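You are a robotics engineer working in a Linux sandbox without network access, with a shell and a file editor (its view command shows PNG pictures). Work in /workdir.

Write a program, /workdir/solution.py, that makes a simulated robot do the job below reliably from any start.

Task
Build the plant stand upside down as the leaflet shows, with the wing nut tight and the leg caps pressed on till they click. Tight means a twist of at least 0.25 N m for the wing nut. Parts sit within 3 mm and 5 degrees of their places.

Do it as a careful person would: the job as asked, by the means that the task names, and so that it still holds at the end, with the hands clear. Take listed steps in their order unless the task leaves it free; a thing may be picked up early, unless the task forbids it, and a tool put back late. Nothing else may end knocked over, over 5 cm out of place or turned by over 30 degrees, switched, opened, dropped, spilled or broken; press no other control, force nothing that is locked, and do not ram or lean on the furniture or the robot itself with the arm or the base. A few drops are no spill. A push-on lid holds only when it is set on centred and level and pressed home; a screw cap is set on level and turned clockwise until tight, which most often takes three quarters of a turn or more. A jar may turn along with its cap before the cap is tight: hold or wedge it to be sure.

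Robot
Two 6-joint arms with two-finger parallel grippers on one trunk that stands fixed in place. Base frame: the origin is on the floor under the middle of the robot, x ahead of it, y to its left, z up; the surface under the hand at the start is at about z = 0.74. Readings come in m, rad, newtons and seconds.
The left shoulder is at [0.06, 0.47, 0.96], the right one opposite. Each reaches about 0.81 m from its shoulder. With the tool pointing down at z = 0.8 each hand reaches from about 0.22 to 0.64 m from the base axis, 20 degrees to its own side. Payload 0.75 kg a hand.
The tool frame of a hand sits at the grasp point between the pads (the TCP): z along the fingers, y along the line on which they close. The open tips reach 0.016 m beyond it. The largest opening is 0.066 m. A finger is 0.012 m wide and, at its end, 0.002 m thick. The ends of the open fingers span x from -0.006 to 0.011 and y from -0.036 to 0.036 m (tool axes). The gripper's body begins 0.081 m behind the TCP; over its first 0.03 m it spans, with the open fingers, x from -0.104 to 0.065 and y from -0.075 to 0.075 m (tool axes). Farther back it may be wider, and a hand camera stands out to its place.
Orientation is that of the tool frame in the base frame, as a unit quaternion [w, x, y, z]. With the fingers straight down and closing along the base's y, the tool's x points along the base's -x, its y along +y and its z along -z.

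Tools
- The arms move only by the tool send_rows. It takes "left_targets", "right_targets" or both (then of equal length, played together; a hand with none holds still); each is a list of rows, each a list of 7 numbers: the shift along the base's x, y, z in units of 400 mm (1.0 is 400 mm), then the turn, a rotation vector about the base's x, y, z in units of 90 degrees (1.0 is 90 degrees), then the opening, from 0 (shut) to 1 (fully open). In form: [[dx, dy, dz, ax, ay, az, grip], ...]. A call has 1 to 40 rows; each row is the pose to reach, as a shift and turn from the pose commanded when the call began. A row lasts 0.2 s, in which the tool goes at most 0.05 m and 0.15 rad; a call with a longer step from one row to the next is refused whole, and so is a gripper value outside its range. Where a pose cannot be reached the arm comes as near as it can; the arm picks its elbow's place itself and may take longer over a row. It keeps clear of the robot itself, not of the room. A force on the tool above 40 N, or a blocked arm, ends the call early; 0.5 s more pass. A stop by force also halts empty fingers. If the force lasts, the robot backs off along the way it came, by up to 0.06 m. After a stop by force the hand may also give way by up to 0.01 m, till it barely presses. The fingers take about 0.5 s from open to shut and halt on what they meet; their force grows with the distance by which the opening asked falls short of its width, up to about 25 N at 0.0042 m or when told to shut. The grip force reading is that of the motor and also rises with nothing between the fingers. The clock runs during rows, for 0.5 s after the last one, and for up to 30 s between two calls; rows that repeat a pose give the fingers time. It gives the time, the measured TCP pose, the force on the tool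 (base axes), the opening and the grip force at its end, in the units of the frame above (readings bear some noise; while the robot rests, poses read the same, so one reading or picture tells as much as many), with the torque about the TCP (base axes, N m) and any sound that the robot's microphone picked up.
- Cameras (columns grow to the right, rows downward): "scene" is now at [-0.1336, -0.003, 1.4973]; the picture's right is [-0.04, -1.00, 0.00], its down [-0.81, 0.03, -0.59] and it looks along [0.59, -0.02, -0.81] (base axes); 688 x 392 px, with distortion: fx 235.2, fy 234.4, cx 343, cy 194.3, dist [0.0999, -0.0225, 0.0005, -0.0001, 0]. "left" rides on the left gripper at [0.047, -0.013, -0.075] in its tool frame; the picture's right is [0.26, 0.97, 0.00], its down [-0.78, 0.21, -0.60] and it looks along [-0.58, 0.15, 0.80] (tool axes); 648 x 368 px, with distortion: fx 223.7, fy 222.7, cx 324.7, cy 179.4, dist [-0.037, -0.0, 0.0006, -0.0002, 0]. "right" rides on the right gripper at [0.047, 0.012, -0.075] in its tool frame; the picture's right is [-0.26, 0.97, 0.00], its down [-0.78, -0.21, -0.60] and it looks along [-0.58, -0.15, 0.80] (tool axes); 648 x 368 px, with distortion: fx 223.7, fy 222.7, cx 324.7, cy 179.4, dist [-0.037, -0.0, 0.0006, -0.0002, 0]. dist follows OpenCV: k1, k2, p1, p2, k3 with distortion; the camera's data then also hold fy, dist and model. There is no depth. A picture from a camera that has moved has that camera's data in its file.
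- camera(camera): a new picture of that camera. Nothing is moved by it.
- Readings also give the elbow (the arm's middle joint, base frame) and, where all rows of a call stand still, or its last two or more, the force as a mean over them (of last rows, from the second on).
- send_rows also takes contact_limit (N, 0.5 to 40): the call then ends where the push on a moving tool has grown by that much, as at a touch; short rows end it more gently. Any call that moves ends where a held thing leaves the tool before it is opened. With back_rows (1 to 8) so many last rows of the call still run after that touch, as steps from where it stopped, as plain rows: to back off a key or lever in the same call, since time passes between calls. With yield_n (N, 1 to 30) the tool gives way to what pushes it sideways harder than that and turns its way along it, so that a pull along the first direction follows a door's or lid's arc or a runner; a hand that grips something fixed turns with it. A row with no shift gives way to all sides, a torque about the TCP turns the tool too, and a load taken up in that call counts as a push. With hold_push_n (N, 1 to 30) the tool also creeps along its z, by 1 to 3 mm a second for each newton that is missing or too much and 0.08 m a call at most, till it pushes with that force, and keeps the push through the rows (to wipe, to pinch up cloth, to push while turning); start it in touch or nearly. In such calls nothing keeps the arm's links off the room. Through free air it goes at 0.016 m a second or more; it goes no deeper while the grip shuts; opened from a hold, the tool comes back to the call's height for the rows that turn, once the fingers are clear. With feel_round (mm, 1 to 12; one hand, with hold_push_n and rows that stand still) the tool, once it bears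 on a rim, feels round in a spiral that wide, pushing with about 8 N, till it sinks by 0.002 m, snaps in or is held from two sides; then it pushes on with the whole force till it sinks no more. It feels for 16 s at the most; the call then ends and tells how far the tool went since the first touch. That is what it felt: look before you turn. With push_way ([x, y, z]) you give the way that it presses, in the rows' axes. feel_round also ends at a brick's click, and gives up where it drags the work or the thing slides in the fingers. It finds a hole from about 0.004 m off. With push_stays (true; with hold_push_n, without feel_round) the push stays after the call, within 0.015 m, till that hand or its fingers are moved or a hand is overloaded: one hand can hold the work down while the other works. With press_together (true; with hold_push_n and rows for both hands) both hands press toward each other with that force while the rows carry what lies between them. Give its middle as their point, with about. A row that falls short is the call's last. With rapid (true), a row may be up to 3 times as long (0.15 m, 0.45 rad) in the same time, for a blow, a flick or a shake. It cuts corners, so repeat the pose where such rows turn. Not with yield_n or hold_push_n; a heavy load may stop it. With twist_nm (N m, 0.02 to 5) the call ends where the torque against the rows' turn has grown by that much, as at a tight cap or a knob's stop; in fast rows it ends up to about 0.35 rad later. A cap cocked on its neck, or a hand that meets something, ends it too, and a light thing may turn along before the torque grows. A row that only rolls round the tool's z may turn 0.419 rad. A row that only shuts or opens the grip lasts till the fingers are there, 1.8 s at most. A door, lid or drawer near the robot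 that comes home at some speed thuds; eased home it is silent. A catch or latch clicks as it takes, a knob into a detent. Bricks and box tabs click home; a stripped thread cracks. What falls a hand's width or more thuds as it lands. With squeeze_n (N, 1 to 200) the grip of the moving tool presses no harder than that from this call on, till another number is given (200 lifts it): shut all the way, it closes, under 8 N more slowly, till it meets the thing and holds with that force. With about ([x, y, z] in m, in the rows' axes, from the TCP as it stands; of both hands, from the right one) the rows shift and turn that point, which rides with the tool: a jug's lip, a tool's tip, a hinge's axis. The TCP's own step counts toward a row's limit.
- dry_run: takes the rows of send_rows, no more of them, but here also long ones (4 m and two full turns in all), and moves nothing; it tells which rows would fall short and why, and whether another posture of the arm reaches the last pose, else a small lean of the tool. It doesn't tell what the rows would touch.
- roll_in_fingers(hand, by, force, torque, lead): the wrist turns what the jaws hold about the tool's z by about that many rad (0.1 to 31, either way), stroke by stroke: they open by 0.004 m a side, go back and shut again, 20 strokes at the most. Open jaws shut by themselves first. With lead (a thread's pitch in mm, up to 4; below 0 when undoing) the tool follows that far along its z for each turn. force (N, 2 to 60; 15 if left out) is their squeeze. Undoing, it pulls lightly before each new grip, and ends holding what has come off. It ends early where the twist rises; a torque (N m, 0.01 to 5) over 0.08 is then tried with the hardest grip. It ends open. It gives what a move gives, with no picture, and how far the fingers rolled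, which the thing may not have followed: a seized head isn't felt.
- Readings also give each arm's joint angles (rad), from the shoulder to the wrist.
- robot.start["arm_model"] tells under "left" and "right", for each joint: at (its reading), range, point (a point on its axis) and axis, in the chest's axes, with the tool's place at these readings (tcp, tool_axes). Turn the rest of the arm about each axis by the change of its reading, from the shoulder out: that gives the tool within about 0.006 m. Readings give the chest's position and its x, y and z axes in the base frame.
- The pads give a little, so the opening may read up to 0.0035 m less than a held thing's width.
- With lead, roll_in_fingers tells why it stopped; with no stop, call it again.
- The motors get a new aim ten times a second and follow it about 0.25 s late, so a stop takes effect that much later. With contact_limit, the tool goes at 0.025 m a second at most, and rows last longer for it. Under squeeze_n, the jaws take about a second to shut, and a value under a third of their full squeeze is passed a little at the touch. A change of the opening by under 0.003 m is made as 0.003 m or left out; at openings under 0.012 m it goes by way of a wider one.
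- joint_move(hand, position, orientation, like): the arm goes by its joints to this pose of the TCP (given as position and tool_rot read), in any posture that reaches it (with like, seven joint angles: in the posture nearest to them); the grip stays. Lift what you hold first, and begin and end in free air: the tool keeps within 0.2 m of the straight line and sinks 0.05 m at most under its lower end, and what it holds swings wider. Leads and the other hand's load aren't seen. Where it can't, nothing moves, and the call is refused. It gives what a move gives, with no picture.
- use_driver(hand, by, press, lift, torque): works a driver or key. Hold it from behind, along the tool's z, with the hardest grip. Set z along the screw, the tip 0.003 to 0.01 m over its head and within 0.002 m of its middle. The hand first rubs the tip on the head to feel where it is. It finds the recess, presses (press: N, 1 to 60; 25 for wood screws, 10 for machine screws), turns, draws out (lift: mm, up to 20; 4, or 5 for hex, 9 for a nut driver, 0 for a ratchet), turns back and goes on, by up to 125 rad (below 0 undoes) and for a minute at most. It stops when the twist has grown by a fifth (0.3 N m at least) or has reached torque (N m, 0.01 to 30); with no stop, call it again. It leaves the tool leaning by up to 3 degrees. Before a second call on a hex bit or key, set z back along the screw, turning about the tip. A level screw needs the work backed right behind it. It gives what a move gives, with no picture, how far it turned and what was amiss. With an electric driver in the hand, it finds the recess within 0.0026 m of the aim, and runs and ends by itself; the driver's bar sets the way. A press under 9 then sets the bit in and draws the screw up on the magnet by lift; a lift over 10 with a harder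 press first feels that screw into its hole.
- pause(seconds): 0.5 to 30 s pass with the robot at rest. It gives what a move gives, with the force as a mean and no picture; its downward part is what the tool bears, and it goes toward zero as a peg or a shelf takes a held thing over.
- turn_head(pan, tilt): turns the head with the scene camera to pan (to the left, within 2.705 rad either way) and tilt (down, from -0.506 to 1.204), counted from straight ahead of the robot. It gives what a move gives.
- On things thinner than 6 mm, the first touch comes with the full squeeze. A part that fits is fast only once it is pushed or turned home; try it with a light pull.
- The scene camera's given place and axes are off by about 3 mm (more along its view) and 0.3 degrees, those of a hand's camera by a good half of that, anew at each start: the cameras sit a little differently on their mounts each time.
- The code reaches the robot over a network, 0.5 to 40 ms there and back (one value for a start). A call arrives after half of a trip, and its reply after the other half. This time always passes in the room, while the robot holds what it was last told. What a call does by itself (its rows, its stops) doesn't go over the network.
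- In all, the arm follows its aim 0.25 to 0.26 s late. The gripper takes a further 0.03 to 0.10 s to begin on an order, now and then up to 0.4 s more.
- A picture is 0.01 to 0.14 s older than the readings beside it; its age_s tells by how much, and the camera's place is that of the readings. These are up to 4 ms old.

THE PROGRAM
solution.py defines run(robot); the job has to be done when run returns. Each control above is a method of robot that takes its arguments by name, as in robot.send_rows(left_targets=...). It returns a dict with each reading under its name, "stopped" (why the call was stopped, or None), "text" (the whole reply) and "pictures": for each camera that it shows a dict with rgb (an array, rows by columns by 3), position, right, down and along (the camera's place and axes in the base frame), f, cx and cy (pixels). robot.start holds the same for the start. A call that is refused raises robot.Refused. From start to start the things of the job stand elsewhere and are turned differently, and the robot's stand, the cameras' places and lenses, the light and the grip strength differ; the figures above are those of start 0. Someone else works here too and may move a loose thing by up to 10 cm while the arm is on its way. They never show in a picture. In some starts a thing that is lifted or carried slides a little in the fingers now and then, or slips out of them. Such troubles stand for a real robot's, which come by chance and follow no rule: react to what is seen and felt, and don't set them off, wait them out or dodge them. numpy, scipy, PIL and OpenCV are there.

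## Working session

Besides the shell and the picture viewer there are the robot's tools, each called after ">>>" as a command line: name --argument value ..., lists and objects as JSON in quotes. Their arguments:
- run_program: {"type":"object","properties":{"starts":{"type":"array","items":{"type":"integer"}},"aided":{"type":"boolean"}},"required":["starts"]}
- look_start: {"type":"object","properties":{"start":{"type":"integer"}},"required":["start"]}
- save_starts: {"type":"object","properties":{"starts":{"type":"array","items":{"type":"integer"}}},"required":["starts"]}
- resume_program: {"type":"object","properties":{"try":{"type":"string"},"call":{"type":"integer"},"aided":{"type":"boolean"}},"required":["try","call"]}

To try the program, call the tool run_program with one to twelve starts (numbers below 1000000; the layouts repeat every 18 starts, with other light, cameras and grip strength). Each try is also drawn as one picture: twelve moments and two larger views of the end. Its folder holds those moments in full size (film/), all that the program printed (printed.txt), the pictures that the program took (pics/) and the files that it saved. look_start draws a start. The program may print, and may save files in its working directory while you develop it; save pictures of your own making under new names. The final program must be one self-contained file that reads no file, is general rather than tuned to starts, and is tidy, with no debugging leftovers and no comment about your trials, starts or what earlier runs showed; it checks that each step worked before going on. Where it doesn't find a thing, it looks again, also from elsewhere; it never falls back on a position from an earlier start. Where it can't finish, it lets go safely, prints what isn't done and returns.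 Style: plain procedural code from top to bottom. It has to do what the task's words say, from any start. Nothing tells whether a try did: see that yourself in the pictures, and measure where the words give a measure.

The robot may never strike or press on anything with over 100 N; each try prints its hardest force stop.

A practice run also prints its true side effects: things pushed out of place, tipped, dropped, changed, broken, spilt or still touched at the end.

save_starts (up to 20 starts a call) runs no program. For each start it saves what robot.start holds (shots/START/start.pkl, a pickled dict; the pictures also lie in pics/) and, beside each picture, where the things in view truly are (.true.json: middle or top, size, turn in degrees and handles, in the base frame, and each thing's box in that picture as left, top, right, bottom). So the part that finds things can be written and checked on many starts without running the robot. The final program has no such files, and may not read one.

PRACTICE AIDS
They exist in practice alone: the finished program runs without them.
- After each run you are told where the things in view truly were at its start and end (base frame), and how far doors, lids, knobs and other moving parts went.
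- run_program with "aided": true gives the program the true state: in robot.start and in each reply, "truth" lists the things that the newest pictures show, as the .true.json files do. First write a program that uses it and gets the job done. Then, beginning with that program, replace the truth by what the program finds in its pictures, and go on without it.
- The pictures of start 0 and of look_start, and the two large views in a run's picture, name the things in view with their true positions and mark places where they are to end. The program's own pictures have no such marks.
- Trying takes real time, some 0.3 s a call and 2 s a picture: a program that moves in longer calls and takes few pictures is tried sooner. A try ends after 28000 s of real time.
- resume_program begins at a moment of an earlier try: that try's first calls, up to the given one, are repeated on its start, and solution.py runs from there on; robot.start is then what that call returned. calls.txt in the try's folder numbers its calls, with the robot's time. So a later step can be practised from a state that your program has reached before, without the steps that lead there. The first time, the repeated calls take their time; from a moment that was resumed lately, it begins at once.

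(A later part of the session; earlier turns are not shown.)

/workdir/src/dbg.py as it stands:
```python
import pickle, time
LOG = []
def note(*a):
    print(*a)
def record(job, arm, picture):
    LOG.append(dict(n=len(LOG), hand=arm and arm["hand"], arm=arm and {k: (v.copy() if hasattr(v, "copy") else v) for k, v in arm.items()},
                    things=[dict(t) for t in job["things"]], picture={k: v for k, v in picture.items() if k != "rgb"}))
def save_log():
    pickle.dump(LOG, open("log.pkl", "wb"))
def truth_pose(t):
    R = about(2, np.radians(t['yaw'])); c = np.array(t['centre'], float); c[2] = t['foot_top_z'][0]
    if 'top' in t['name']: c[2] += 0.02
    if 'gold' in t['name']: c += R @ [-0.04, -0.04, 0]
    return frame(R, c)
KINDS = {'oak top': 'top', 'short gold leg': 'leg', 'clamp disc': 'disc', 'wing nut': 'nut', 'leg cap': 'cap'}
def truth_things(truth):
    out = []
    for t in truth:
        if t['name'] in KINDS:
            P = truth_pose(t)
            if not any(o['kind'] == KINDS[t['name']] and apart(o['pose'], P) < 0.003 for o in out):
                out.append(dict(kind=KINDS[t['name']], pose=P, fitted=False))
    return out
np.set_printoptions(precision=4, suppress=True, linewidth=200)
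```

```bash
cd /workdir; ls; wc -l src/*.py; cat build.py; cat src/p1_geometry.py src/p2_models.py
```

```text
X.pkl
build.py
d1.pkl
d2.pkl
e1.py
e2.py
e3.py
e4.py
e5.py
e6.py
exp_common.py
fing.pkl
kin.py
lay.py
lib.py
models.py
mont.py
off.py
pics
plot.py
runs
shots
solution.py
src
start0
t1.py
t10.py
t11.py
t12.py
t13.py
t14.py
t15.py
t16.py
t17.py
t2.py
t3.py
t4.py
t5.py
t6.py
t6b.py
t7.py
t8.py
t9.py
v
vis.py
   24 src/dbg.py
  143 src/p1_geometry.py
  178 src/p2_models.py
  180 src/p3_vision.py
  231 src/p4_motion.py
  101 src/p5_look.py
  110 src/x1.py
   44 src/x2.py
   31 src/x3.py
   31 src/x4.py
  108 src/x5.py
   49 src/x6.py
   36 src/x7.py
    6 src/x8.py
 1272 total
import sys,glob
main=sys.argv[1] if len(sys.argv)>1 else None
parts=sorted(glob.glob('/workdir/src/p*.py'))
txt=''.join(open(p).read() for p in parts)
if main=='final':
    txt=''.join(l for l in txt.splitlines(True) if not l.rstrip().endswith('#D'))
else:
    txt+=open('/workdir/src/dbg.py').read()
    open('/workdir/lib.py','w').write(txt)
    for m in sys.argv[1:]: txt+=open(f'/workdir/src/{m}.py').read()
open('/workdir/solution.py','w').write(txt)
compile(txt,'solution.py','exec')
"""Build the plant stand upside down: four legs, clamp disc, wing nut, four leg caps.

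The parts are found by fitting their edges to the pictures. The arms are soft and read
some degrees off, so each is first calibrated on the oak top, and every part is then
steered to its place by the camera of the hand that holds it.
Poses are 4 x 4 matrices; lengths are in metres and angles in radians.
"""
import cv2
import numpy as np
from scipy.spatial.transform import Rotation

HANDS = ("left", "right")
TABLE = 0.74
UP = np.array([0.0, 0.0, 1.0])


# ---------------------------------------------------------------- poses

def rotation(vector):
    return Rotation.from_rotvec(vector).as_matrix()


def rotation_vector(matrix):
    return Rotation.from_matrix(matrix).as_rotvec()


def about(axis, angle):
    """Rotation about x, y or z (0, 1, 2); the angle may be an array."""
    angle = np.asarray(angle, float)
    i, j = (axis + 1) % 3, (axis + 2) % 3
    matrix = np.zeros(angle.shape + (3, 3))
    matrix[..., axis, axis] = 1
    matrix[..., i, i] = matrix[..., j, j] = np.cos(angle)
    matrix[..., j, i] = np.sin(angle)
    matrix[..., i, j] = -np.sin(angle)
    return matrix


def frame(matrix, position):
    matrix, position = np.asarray(matrix, float), np.asarray(position, float)
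    pose = np.zeros(np.broadcast_shapes(matrix.shape[:-2], position.shape[:-1]) + (4, 4))
    pose[..., :3, :3], pose[..., :3, 3], pose[..., 3, 3] = matrix, position, 1
    return pose


def upright(x, y, z, yaw=0.0):
    return frame(about(2, yaw), (x, y, z))


def inverse(pose):
    return np.linalg.inv(pose)


def apply(pose, points):
    return points @ np.swapaxes(pose[..., :3, :3], -1, -2) + pose[..., None, :3, 3]


def shifted(pose, shift):
    return frame(pose[..., :3, :3], pose[..., :3, 3] + shift)


def nudged(pose, step):
    """The pose after a shift and a turn (six numbers) in its own axes."""
    return pose @ frame(rotation(step[3:]), step[:3])


def difference(pose, other):
    """The shift and turn, in the pose's own axes, that lead to the other pose."""
    change = inverse(pose) @ other
    return np.r_[change[:3, 3], rotation_vector(change[:3, :3])]


def yaw_of(pose):
    return np.arctan2(pose[1, 0] - pose[0, 1], pose[0, 0] + pose[1, 1])


def tilt_of(pose):
    return np.arccos(np.clip(pose[2, 2], -1, 1))


def levelled(pose, height):
    return upright(pose[0, 3], pose[1, 3], height, yaw_of(pose))


def apart(pose, other):
    return np.linalg.norm(pose[:2, 3] - other[:2, 3])


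def wrapped(angle, period=2 * np.pi):
    return (angle + period / 2) % period - period / 2


def pointing_down(yaw, pitch=0.0):
    """Tool axes with the fingers down, then pitched so that they point toward the yaw."""
    return about(2, yaw) @ about(1, -np.asarray(pitch)) @ np.diag([-1.0, 1.0, -1.0])


# ---------------------------------------------------------------- arm kinematics

SHOULDER = {"left": np.array([0.06, 0.47, 0.96]), "right": np.array([0.06, -0.47, 0.96])}
JOINT_SIGNS = {"left": np.array([-1, 1, 1, -1, 1, -1]), "right": np.ones(6)}
UPPER_ARM, ELBOW_BEND = np.hypot(0.3, 0.05955), np.arctan2(0.05955, 0.3)
FOREARM, HAND_LENGTH = 0.3, 0.1997
WRIST_REACH = 0.597
JOINT_LOW = np.array([-2.2, -1.2, 0.3, -1.7, 0.2, -2.9])
JOINT_HIGH = np.array([2.2, 1.17, 2.7, 1.7, 2.1, 2.9])


def forward(hand, joints):
    """Tool pose for joint angles (last axis)."""
    q = np.moveaxis(joints, -1, 0)
    waist = about(2, q[0])
    fore = waist @ about(1, q[1] + q[2])
    axes = fore @ about(2, q[3]) @ about(1, q[4]) @ about(2, q[5])
    wrist = SHOULDER[hand] + UPPER_ARM * (waist @ about(1, q[1] + ELBOW_BEND))[..., 2] + FOREARM * fore[..., 2]
    return frame(axes, wrist + HAND_LENGTH * axes[..., 2])


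def wrist_of(pose):
    return pose[..., :3, 3] - HAND_LENGTH * pose[..., :3, 2]


def backward(hand, pose):
    """Joint angles for a tool pose, elbow up; a pose too far away gives the stretched arm."""
    wrist = wrist_of(pose) - SHOULDER[hand]
    span = np.clip(np.linalg.norm(wrist, axis=-1), 0.05, UPPER_ARM + FOREARM - 1e-3)
    waist = np.arctan2(wrist[..., 1], wrist[..., 0])
    slope = np.arctan2(np.hypot(wrist[..., 0], wrist[..., 1]), wrist[..., 2])
    upper = slope - np.arccos((UPPER_ARM ** 2 + span ** 2 - FOREARM ** 2) / (2 * UPPER_ARM * span))
    fore = slope + np.arccos((FOREARM ** 2 + span ** 2 - UPPER_ARM ** 2) / (2 * FOREARM * span))
    rest = np.swapaxes(about(2, waist) @ about(1, fore), -1, -2) @ pose[..., :3, :3]
    return np.stack([waist, upper - ELBOW_BEND, fore - upper + ELBOW_BEND,
                     np.arctan2(rest[..., 1, 2], rest[..., 0, 2]),
                     np.arccos(np.clip(rest[..., 2, 2], -1, 1)),
                     np.arctan2(rest[..., 2, 1], -rest[..., 2, 0])], -1)


def reachable(hand, pose, spare=0.0):
    joints = backward(hand, pose)
    near = np.linalg.norm(wrist_of(pose) - SHOULDER[hand], axis=-1) <= WRIST_REACH - spare
    return near & np.all((joints > JOINT_LOW + 5 * spare) & (joints < JOINT_HIGH - 5 * spare), axis=-1)


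# ---------------------------------------------------------------- shapes of the parts
# A model has edge points, convex solids that hide edges, and boxes to keep clear of.
# An edge point is a row of: place (3), direction (3), radius, outward way of a bevel (3).

TOP_HALF, TOP_THICK, POST_AT, POST_HEIGHT = 0.118, 0.02, 0.097, 0.12
PIN_HEIGHT, STUD_HEIGHT, PLATE_THICK = 0.012, 0.028, 0.002
HUB_HEIGHT, CAP_HEIGHT = 0.0157, 0.0207


def straight_edge(start, end, spacing, outward=(0, 0, 0), bevel=0.0):
    start, end, outward = np.array(start, float), np.array(end, float), np.array(outward, float)
    length = np.linalg.norm(end - start)
    count = max(1, round(length / spacing))
    places = start + (np.arange(count)[:, None] + 0.5) / count * (end - start) - bevel * outward
    rest = np.r_[(end - start) / length, bevel, outward / max(1, np.linalg.norm(outward))]
    return np.c_[places, np.tile(rest, (count, 1))]


def round_edge(x, y, z, radius, count):
    angle = (np.arange(count) + 0.5) * 2 * np.pi / count
    return np.c_[x + radius * np.cos(angle), y + radius * np.sin(angle), np.full(count, z),
                 -np.sin(angle), np.cos(angle), np.zeros((count, 5))]


def rod_outline(x, y, low, high, radius, spacing, high_radius=None):
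    side = straight_edge((x, y, low), (x, y, high), spacing)
    side[:, 6] = np.interp(side[:, 2], (low, high), (radius, high_radius or radius))
    return np.vstack([side, side * [1, 1, 1, 1, 1, 1, -1, 1, 1, 1]])


def block_edges(half, low, high, spacing, bevel, low_spacing):
    edges = []
    for turn in about(2, np.arange(4) * np.pi / 2):
        inner = half - bevel
        edges += [straight_edge(turn @ (half, -inner, high), turn @ (half, inner, high), spacing, turn @ (1, 0, 1), bevel),
                  straight_edge(turn @ (half, -inner, low), turn @ (half, inner, low), low_spacing, turn @ (1, 0, -1), bevel),
                  straight_edge(turn @ (half, half, low + bevel), turn @ (half, half, high - bevel), spacing, turn @ (1, 1, 0), bevel)]
    return edges


def prism(outline, low, high):
    """Planes (normal, distance) of an upright prism over a convex, anticlockwise outline."""
    outline = np.array(outline, float)
    side = np.roll(outline, -1, 0) - outline
    normal = side[:, ::-1] * [1, -1] / np.linalg.norm(side, axis=1)[:, None]
    return np.vstack([np.c_[normal, np.zeros(len(side)), (normal * outline).sum(1)], [0, 0, 1, high], [0, 0, -1, -low]])


def box_solid(box):
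    x0, x1, y0, y1, low, high = box
    return prism([(x0, y0), (x1, y0), (x1, y1), (x0, y1)], low, high)


def round_solid(radius, low, high):
    return prism(round_edge(0, 0, 0, radius, 20)[:, :2], low, high)


def centred_box(half_x, half_y, low, high):
    return -half_x, half_x, -half_y, half_y, low, high


def box_points(box, spacing):
    """Points on the faces of a box."""
    axes = [np.linspace(a, b, 1 + int(np.ceil((b - a) / spacing))) for a, b in zip(box[::2], box[1::2])]
    grid = np.stack(np.meshgrid(*axes), -1).reshape(-1, 3)
    return grid[((grid == box[::2]) | (grid == box[1::2])).any(1)]


def make_model(edges, solids, boxes, period):
    points = np.vstack([box_points(box, 0.02) for box in boxes]) if boxes else None
    return dict(edges=np.vstack(edges), solids=solids, boxes=boxes, points=points, period=period)


def top_model():
    """Origin in the middle of the upper face."""
    slab = centred_box(TOP_HALF, TOP_HALF, -TOP_THICK, 0)
    edges = block_edges(TOP_HALF, -TOP_THICK, 0, 0.005, 0.002, 0.01)
    edges += [rod_outline(0, 0, 0.002, 0.026, 0.0049, 0.003), round_edge(0, 0, 0.0003, 0.011, 20),
              round_edge(0, 0, STUD_HEIGHT, 0.004, 10)]
    boxes = [slab, centred_box(0.005, 0.005, 0, STUD_HEIGHT)]
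    for turn in about(2, np.arange(4) * np.pi / 2):
        for side in (-0.021, 0.021):
            x, y, _ = turn @ (POST_AT, side, 0)
            edges += [rod_outline(x, y, 0.001, 0.009, 0.0024, 0.002), round_edge(x, y, 0, 0.0024, 4)]
            boxes.append((x - 0.003, x + 0.003, y - 0.003, y + 0.003, 0, PIN_HEIGHT))
    return make_model(edges, [box_solid(slab), round_solid(0.0049, 0, STUD_HEIGHT)], boxes, np.pi / 2)


def leg_model():
    """Origin under the middle of the post, rails along x and y."""
    half, end, rail, plate, cut, spacing, fine = 0.008, 0.088, 0.015, 0.082, 0.066, 0.0037, 0.0001
    edges = []
    for k, turn in enumerate(about(2, np.arange(4) * np.pi / 2)):
        edges += [straight_edge(turn @ (half, -0.007, POST_HEIGHT), turn @ (half, 0.007, POST_HEIGHT), 0.0028, turn @ (1, 0, 1), 0.001),
                  straight_edge(turn @ (half, half, 0.001 if k == 2 else 0.02), turn @ (half, half, 0.118), spacing, turn @ (1, 1, 0), 0.001)]
    wing = np.vstack([straight_edge((-half, -half, 0), (end, -half, 0), spacing, (0, -1, -1), fine),
                      straight_edge((0.011, -half, rail), (end, -half, rail), spacing, (0, -1, 1), fine),
                      straight_edge((0.012, half, rail), (end, half, rail), spacing, (0, 1, 1), fine),
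                      straight_edge((end, -half, rail), (end, half, rail), spacing, (1, 0, 1), fine),
                      straight_edge((end, -half, 0), (end, half, 0), spacing, (1, 0, -1), fine),
                      straight_edge((end, -half, 0), (end, -half, rail), spacing, (1, -1, 0), fine),
                      straight_edge((end, half, 0), (end, half, rail), spacing, (1, 1, 0), fine),
                      straight_edge((plate, 0.011, PLATE_THICK), (plate, cut, PLATE_THICK), spacing),
                      round_edge(0.076, 0, rail, 0.0028, 8)])
    edges += [wing, wing[:, [1, 0, 2, 4, 3, 5, 6, 8, 7, 9]],
              straight_edge((plate, cut, PLATE_THICK), (cut, plate, PLATE_THICK), spacing)]
    bars = [centred_box(half, half, 0, POST_HEIGHT), (-half, end, -half, half, 0, rail), (-half, half, -half, end, 0, rail)]
    sheet = prism([(0, 0), (plate, 0), (plate, cut), (cut, plate), (0, plate)], 0, PLATE_THICK)
    boxes = bars + [(0, plate, 0, cut, 0, PLATE_THICK), (0, cut, cut, plate, 0, PLATE_THICK)]
    return make_model(edges, [box_solid(bar) for bar in bars] + [sheet], boxes, 2 * np.pi)


def disc_model():
    rim, thick, hub = 0.048, 0.003, 0.0145
    edges = [round_edge(0, 0, thick, rim, 72), round_edge(0, 0, 0, rim, 36), round_edge(0, 0, HUB_HEIGHT, hub, 28),
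             round_edge(0, 0, thick, hub, 20), rod_outline(0, 0, thick, HUB_HEIGHT, hub, 0.003),
             round_edge(0, 0, HUB_HEIGHT, 0.0055, 16)]
    boxes = [centred_box(0.046, 0.026, 0, thick), centred_box(0.026, 0.046, 0, thick), centred_box(0.013, 0.013, 0, HUB_HEIGHT)]
    return make_model(edges, [round_solid(rim, 0, thick), round_solid(hub, 0, HUB_HEIGHT)], boxes, 0)


def nut_model():
    """Wings along x."""
    foot, head, height, half = 0.0104, 0.0086, 0.012, 0.002
    edges = [round_edge(0, 0, height, head, 24), round_edge(0, 0, height, 0.005, 16), round_edge(0, 0, 0, foot, 20),
             rod_outline(0, 0, 0, height, foot, 0.002, head)]
    solids = [round_solid(head, 0, height), round_solid(foot - 0.0007, 0, 0.004)]
    wing = [(0.0112, 0.001), (0.0213, 0.0112), (0.0255, 0.0165), (0.0238, 0.023), (0.0205, 0.0246), (0.0143, 0.0235), (0.008, 0.012)]
    for side in (1, -1):
        for (x0, z0), (x1, z1) in zip(wing, wing[1:]):
            edges += [straight_edge((side * x0, y, z0), (side * x1, y, z1), 0.0022) for y in (-half, half)]
        solids.append(prism(wing, -half, half)[:, [0, 2, 1, 3]] * [side, 1, 1, 1])
    boxes = [centred_box(0.01, 0.01, 0, height), centred_box(0.0255, half, 0.008, 0.0246)]
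    return make_model(edges, solids, boxes, np.pi)


def cap_model():
    box = centred_box(0.0115, 0.0115, 0, CAP_HEIGHT)
    return make_model(block_edges(0.0115, 0, CAP_HEIGHT, 0.002, 0.0002, 0.002), [box_solid(box)], [box], np.pi / 2)


MODELS = dict(top=top_model(), leg=leg_model(), disc=disc_model(), nut=nut_model(), cap=cap_model())


# ---------------------------------------------------------------- shape of the gripper, in the tool frame

TIP = np.array([0.004, 0.0, 0.016])
CAMERA_MOUNT = {"left": frame(rotation([-0.5436, -0.4175, 1.2641]), (0.047, -0.0124, -0.0757)),
                "right": frame(rotation([-0.4472, -0.5823, 1.7594]), (0.047, 0.0126, -0.0758))}
FULL_OPENING = 0.066
FINGER_BLADE = np.array([(0.0092, 0, 0.016), (-0.0012, 0, 0.016), (0.0215, 0.0267, -0.0456), (-0.0276, 0.0069, -0.0669),
                         (-0.0276, 0.0272, -0.0669), (0.0201, 0.004, -0.0493)])
FINGER_KNUCKLE = np.array([(0.0201 + 0.0078 * np.cos(a), y, -0.0493 + 0.0078 * np.sin(a))
                           for a in np.radians(np.arange(0, 360, 30)) for y in (0.004, 0.0262)]
                          + [(-0.0276, 0.0069, -0.0669), (0.013, 0.0272, -0.0779)])
BODY_POINTS = np.vstack([box_points((-0.05, 0.065, -0.075, 0.075, -0.13, -0.081), 0.025),
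                         box_points((-0.104, -0.06, -0.03, 0.03, -0.13, -0.081), 0.025),
                         box_points((-0.035, 0.035, -0.035, 0.035, -0.23, -0.16), 0.035)])


def both_fingers(points, opening):
    one = np.array(points) + (0, opening / 2, 0)
    return one, one * (1, -1, 1)


def finger_model(opening):
    corners = [(0.0185, 0.02, -0.0302), (0.0092, 0, 0.016), (-0.0012, 0, 0.0159), (-0.0206, 0.0051, -0.04)]
    edges = [straight_edge(a, b, 0.002) for finger in both_fingers(corners, opening) for a, b in zip(finger, finger[1:])]
    return make_model(edges, [], [], 0)


def gripper_points(opening):
    end = np.array([(-0.002, 0, 0.016), (-0.002, 0.002, 0.016), (0.01, 0, 0.016), (0.01, 0.002, 0.016)])
    root = np.array([(-0.028, 0.007, -0.06), (-0.028, 0.03, -0.06), (0.028, 0.004, -0.06), (0.028, 0.03, -0.06)])
    finger = np.vstack([end + share * (root - end) for share in np.linspace(0, 1, 8)])
    return np.vstack(both_fingers(finger, opening) + (BODY_POINTS,))
```

```bash
cd /workdir; cat src/p3_vision.py src/p5_look.py
```

```text
# ---------------------------------------------------------------- fitting models to pictures

def make_view(picture, pose=None):
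    """A picture with its lens, the camera's pose, and the pixels that show nothing of use."""
    if pose is None:
        axes = np.array([picture["right"], picture["down"], picture["along"]]).T
        pose = frame(Rotation.from_matrix(axes).as_matrix(), picture["position"])
    rgb = np.asarray(picture["rgb"])
    return dict(image=cv2.GaussianBlur(rgb.astype(np.float32), (0, 0), 0.6), pose=pose,
                focal=np.array([picture["f"], picture["fy"]]), centre=np.array([picture["cx"], picture["cy"]]),
                dist=np.array(picture["dist"], float), blind=np.zeros(rgb.shape[:2], bool))


def project(view, points):
    depth = np.maximum(points[..., 2], 1e-3)
    x, y = points[..., 0] / depth, points[..., 1] / depth
    k1, k2, p1, p2 = view["dist"][:4]
    r2 = np.minimum(x * x + y * y, 3.5)
    gain = 1 + k1 * r2 + k2 * r2 * r2
    bent = np.stack([x * gain + 2 * p1 * x * y + p2 * (r2 + 2 * x * x), y * gain + p1 * (r2 + 2 * y * y) + 2 * p2 * x * y], -1)
    return bent * view["focal"] + view["centre"]


def sample(image, pixels):
    flat = pixels.reshape(-1, 2).astype(np.float32)
    padded = np.vstack([flat, np.zeros((-len(flat) % 512, 2), np.float32)]).reshape(-1, 512, 2)
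    values = cv2.remap(image, padded, None, cv2.INTER_LINEAR, borderMode=cv2.BORDER_REPLICATE)
    return values.reshape((-1,) + image.shape[2:])[:len(flat)].reshape(pixels.shape[:-1] + image.shape[2:])


def outline_mask(view, point_sets):
    """The pixels inside the convex outline of any of these sets of points (camera frame)."""
    mask = np.zeros(view["blind"].shape, np.uint8)
    for points in point_sets:
        corners = np.clip(project(view, points) * 8, -16000, 16000).astype(np.int32)
        cv2.fillConvexPoly(mask, cv2.convexHull(corners), 1, shift=3)
    return mask


def finger_mask(view, mount, opening):
    pieces = both_fingers(FINGER_BLADE, opening) + both_fingers(FINGER_KNUCKLE, opening)
    mask = outline_mask(view, [apply(inverse(mount), piece) for piece in pieces])
    return cv2.dilate(mask, np.ones((7, 7), np.uint8)) > 0


def edge_places(edges, eye):
    """Where the edges appear from the eye: rods and bevels show their outline."""
    side = np.cross(edges[:, 3:6], eye - edges[:, :3])
    side /= np.linalg.norm(side, axis=1)[:, None] + 1e-12
    outward = edges[:, 7:]
    across = (side * outward).sum(1)
    way = np.where((np.abs(across) < 0.707)[:, None], outward, side * np.sign(across)[:, None])
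    return edges[:, :3] + np.where(outward.any(1)[:, None], way, side) * edges[:, 6:7]


def hidden(points, eye, solids, shrink=0.0006):
    covered = np.zeros(len(points), bool)
    for planes in solids:
        rate = (eye - points) @ planes[:, :3].T
        rate[np.abs(rate) < 1e-12] = 1e-12
        meet = (planes[:, 3] - shrink - points @ planes[:, :3].T) / rate
        covered |= np.maximum(np.where(rate < 0, meet, 0).max(1), 0) < np.minimum(np.where(rate > 0, meet, 1).min(1), 1)
    return covered


def in_sight(view, points, others):
    """Which points (camera frame) are in the picture and behind neither a finger nor another thing."""
    pixels = project(view, points)
    height, width = view["blind"].shape
    seen = (points[:, 2] > 0.02) & np.all((pixels > 2) & (pixels < (width - 3, height - 3)), axis=1)
    seen[seen] = ~view["blind"][pixels[seen, 1].astype(int), pixels[seen, 0].astype(int)]
    for model, pose in others:
        back = inverse(pose)
        seen[seen] = ~hidden(apply(back, points[seen]), back[:3, 3], model["solids"], -0.001)
    return seen


def visible_edges(view, model, pose, others=()):
    """Model points, pixels and picture normals of the edges in sight; poses are in the camera frame."""
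    eye = inverse(pose)[:3, 3]
    points = edge_places(model["edges"], eye)
    seen = in_sight(view, apply(pose, points), others)
    seen[seen] = ~hidden(points[seen], eye, model["solids"])
    points, ways = points[seen], model["edges"][seen, 3:6]
    placed = apply(pose, points)
    pixels = project(view, placed)
    along = project(view, apply(pose, points + 1e-4 * ways)) - pixels
    length = np.linalg.norm(along, axis=1)
    keep = length > 0.25e-4 * view["focal"][0] / placed[:, 2]
    return points[keep], pixels[keep], along[keep][:, ::-1] * [-1, 1] / length[keep, None]


def nearest_edges(view, pixels, normals, spread):
    """Offset and strength of the likeliest edge along each normal."""
    reach = 2 * int(2 * spread + 1) + 2
    steps = np.arange(-reach, reach + 1) * 0.5
    sideways = np.array([-1.0, 0.0, 1.0])[:, None] * (normals[:, None, None, ::-1] * [1, -1])
    colours = sample(view["image"], pixels[:, None, None] + steps[:, None, None] * normals[:, None, None] + sideways).mean(2)
    change = colours[:, 2:] - colours[:, :-2]
    grey = change.mean(2)
    strength = np.sqrt(grey ** 2 + 3 * ((change - grey[..., None]) ** 2).sum(2)) / (colours.mean((1, 2))[:, None] * 0.5 + 20)
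    before, here, after = strength[:, :-2], strength[:, 1:-1], strength[:, 2:]
    peak = (here > before) & (here >= after) & (here > 0.04)
    offset = np.where(peak, steps[2:-2] + 0.25 * (before - after) / np.minimum(before - 2 * here + after, -1e-9), 0)
    strength = np.where(peak, here, 0)
    best = np.arange(len(pixels)), (np.minimum(strength, 0.6) * np.exp(-0.5 * (offset / spread) ** 2)).argmax(1)
    return offset[best], strength[best]


def edge_slopes(view, pose, points, normals):
    """How each edge moves in the picture with a nudge of the pose."""
    placed = apply(pose, points)
    pixels = project(view, placed)
    shift = np.stack([((project(view, placed + 1e-5 * pose[:3, k]) - pixels) * normals).sum(1) / 1e-5 for k in range(3)], 1)
    return np.c_[shift, np.cross(points, shift)]


def trust(*spreads):
    return np.diag(1 / np.array(spreads, float) ** 2)


def refine(view, model, pose, prior, others=(), spreads=(6, 4, 2.5, 1.5, 1, 1), expected=None):
    """Pull a model's pose (camera frame) onto the edges; the prior holds it to the expected pose."""
    expected = pose if expected is None else expected
    for spread in spreads:
        points, pixels, normals = visible_edges(view, model, pose, others)
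        if len(points) < 8:
            return dict(pose=expected, count=0, share=0.0, weight=np.zeros((6, 6)))
        offset, strength = nearest_edges(view, pixels, normals, spread)
        slopes = edge_slopes(view, pose, points, normals)
        pull, step = prior @ difference(expected, pose), np.zeros(6)
        for width in (2 * spread, spread, 0.6 * spread, 0.6 * spread):
            weights = np.minimum(strength / 0.2, 1) / (1 + ((offset - slopes @ step) / width) ** 2) ** 2 / max(0.5, spread / 4) ** 2
            weight = slopes.T @ (slopes * weights[:, None])
            step = np.linalg.solve(weight + prior, slopes.T @ (weights * offset) - pull)
        pose = nudged(pose, step)
    met = (np.abs(offset - slopes @ step) < 1) & (strength > 0.06)
    return dict(pose=pose, count=int(met.sum()), share=met.mean(), weight=weight)


def edge_maps(view, blur):
    """Blurred edge strength of the picture, one map for each of eight directions."""
    if blur not in view:
        grey = view["image"].mean(2)
        layers = np.dstack([grey, (view["image"] - grey[..., None]) * 1.73])
        dx, dy = cv2.Sobel(layers, cv2.CV_32F, 1, 0) / 8, cv2.Sobel(layers, cv2.CV_32F, 0, 1) / 8
        xx, xy, yy = (dx * dx).sum(2), (dx * dy).sum(2), (dy * dy).sum(2)
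        angle = 0.5 * np.arctan2(2 * xy, xx - yy)
        strength = np.clip((np.sqrt(xx + yy) / (cv2.GaussianBlur(grey, (0, 0), 2) * 0.5 + 20) - 0.03) / 0.2, 0, 1)
        strength[view["blind"]] = 0
        maps = [blur * cv2.GaussianBlur((strength * np.cos(angle - k * np.pi / 8) ** 8).astype(np.float32), (0, 0), blur) for k in range(8)]
        maps = np.array([layer - 0.7 * cv2.GaussianBlur(layer, (0, 0), 3 * blur + 3) for layer in maps])
        maps[:, view["blind"]] = maps[:, [0, -1]] = maps[:, :, [0, -1]] = 0
        view[blur] = maps
    return view[blur]


def sweep(view, model, pose, span, yaws, blur=2):
    """Slide and turn a model over the table round a pose; gives the poses that meet most edges, best first."""
    maps, back = edge_maps(view, blur), inverse(view["pose"])
    step = 1.3 * blur * np.linalg.norm(pose[:3, 3] - view["pose"][:3, 3]) / view["focal"][0]
    line = np.arange(-np.ceil(span / step), np.ceil(span / step) + 1) * step
    shifts = np.stack(np.meshgrid(line, line, [0]), -1).reshape(-1, 3)
    edges, found = model["edges"][::max(1, len(model["edges"]) // 200)], []
    for yaw in yaws:
        turned = frame(about(2, yaw) @ pose[:3, :3], pose[:3, 3])
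        seen = back @ turned
        eye = inverse(seen)[:3, 3]
        points = edge_places(edges, eye)
        free = ~hidden(points, eye, model["solids"])
        placed = apply(seen, points[free])
        along = project(view, apply(seen, points[free] + 1e-4 * edges[free, 3:6])) - project(view, placed)
        direction = np.round(np.arctan2(along[:, 0], -along[:, 1]) / (np.pi / 8)).astype(int) % 8
        pixels = np.rint(project(view, placed + (shifts @ back[:3, :3].T)[:, None]))
        pixels = np.clip(pixels, 0, (maps.shape[2] - 1, maps.shape[1] - 1)).astype(int)
        scores = maps[direction, pixels[..., 1], pixels[..., 0]].mean(1)
        found.append((scores.max(), shifted(turned, shifts[scores.argmax()])))
    return [turned for _, turned in sorted(found, key=lambda entry: -entry[0])]


# ---------------------------------------------------------------- looking with a hand camera

def hand_view(job, arm):
    picture = job["robot"].camera(camera=arm["hand"])["pictures"][arm["hand"]]
    view = make_view(picture, tool_pose(arm) @ arm["mount"])
    view["blind"] = finger_mask(view, arm["mount"], arm["opening"])
    record(job, arm, picture)  #D
    return view


def calibrate_mount(arm, picture):
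    """Find where the camera sits on the gripper from the outlines of the fingers."""
    fit = refine(make_view(picture), finger_model(arm["opening"]), inverse(CAMERA_MOUNT[arm["hand"]]),
                 trust(0.0015, 0.0015, 0.002, 0.003, 0.003, 0.003), spreads=(8, 6, 4, 2.5, 1.5, 1))
    if fit["share"] > 0.7:
        arm["mount"] = inverse(fit["pose"])
    return fit["share"] > 0.7


def neighbours(job, view, thing):
    """The other things, in the camera frame, as far as they can hide this one."""
    back, others = inverse(view["pose"]), []
    for other in job["things"]:
        holder = [job[hand] for hand in HANDS if job[hand]["load"] is other]
        pose = tool_pose(holder[0]) @ holder[0]["hold"] if holder else other["pose"]
        if other is not thing and pose is not None and other["kind"] != "top":
            others.append((MODELS[other["kind"]], back @ pose))
    return others


def fit_standing(job, view, thing, pose, spreads=(6, 4, 2.5, 1.5, 1, 1), slack=1.0):
    """Fit a thing that stands level at the height of this pose; the result is in the base frame."""
    back = inverse(view["pose"])
    prior = trust(0.02, 0.02, 0.003 * slack, 0.012 * slack, 0.012 * slack, 0.2)
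    fit = refine(view, MODELS[thing["kind"]], back @ pose, prior, neighbours(job, view, thing), spreads)
    return dict(fit, pose=view["pose"] @ fit["pose"])


def convincing(fit):
    return fit["share"] > 0.62 and fit["count"] >= 25


def search_near(job, view, thing, span, turn, slack=1.0):
    """The best fit within this distance and turn of where the thing was last seen."""
    model = MODELS[thing["kind"]]
    turn = min(turn, model["period"] / 2)
    yaws = np.linspace(-turn, turn, 1 + 2 * int(np.ceil(turn / (0.04 if thing["kind"] == "top" else 0.1))))
    fits = [fit_standing(job, view, thing, pose, slack=slack) for pose in sweep(view, model, thing["pose"], span, yaws)[:4]]
    return max(fits, key=lambda fit: fit["share"] * fit["count"])


def viewpoints(job, arm, target, distance, pitches=(0, 0.25, 0.5, 0.75)):
    """Tool poses within reach from which the camera sees the target above the fingers."""
    hand = arm["hand"]
    yaw, heading, lean = np.meshgrid(np.arange(16) * np.pi / 8, (-0.6, 0, 0.6), pitches)
    outward = np.arctan2(*(target - SHOULDER[hand])[1::-1]) + heading.ravel()
    axes = pointing_down(outward, lean.ravel()) @ about(2, yaw.ravel())
    poses = frame(axes, target - axes @ (arm["mount"][:3, 3] + distance * np.array([-0.26, 0, 0.966])))
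    poses = poses[reachable(hand, poses, 0.01)]
    return poses[room(obstacles(job), poses, gripper_points(FULL_OPENING)) > 0.03] if len(poses) else poses


def solve_offsets(arm, sightings, top_pose, top_spread):
    """The joint offsets and the top's place that best explain the sightings, and the worst misfit."""
    def misfits(values):
        top = nudged(top_pose, np.r_[values[6:8], 0, 0, 0, values[8]])
        errors = []
        for joints, seen in sightings:
            read, true = forward(arm["hand"], joints + values[:6]), top @ inverse(seen) @ inverse(arm["mount"])
            errors += [(true[:3, 3] - read[:3, 3]) / 0.0015, difference(read, true)[3:] / 0.005]
        return np.concatenate(errors + [values / (0.01, 0.02, 0.02, 0.02, 0.03, 0.07, top_spread, top_spread, 3 * top_spread)])

    values = np.zeros(9)
    for _ in range(4):
        errors = misfits(values)
        slopes = np.array([misfits(values + step) - errors for step in 1e-5 * np.eye(9)]).T / 1e-5
        values = values - np.linalg.lstsq(slopes, errors, rcond=None)[0]
    return values[:6], nudged(top_pose, np.r_[values[6:8], 0, 0, 0, values[8]]), np.abs(misfits(values)).max()


def calibrate_arm(job, arm):
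    """Look at the top from several postures and work out by how much the joints read wrong."""
    hand, top = arm["hand"], job["top"]
    poses = np.concatenate([viewpoints(job, arm, top["pose"][:3, 3], distance) for distance in (0.25, 0.32)])
    joints = backward(hand, poses)
    scaled = joints * (2, 2, 1, 1, 1, 0.5)
    chosen = [np.abs(joints[:, [3, 5]]).sum(1).argmin()]
    while len(chosen) < 5:
        chosen.append(np.linalg.norm(scaled[:, None] - scaled[chosen], axis=2).min(1).argmax())
    sightings, first_pose = [], top["pose"]
    for k in chosen[:1] + sorted(chosen[1:], key=lambda k: joints[k, 5]):
        travel(job, arm, poses[k])
        view = hand_view(job, arm)
        fit = search_near(job, view, top, 0.04, 0.14, slack=6)

        if convincing(fit):
            sightings.append((arm["joints"], inverse(view["pose"]) @ fit["pose"]))
            arm["offsets"], top["pose"], misfit = solve_offsets(arm, sightings, first_pose, 0.004)
```

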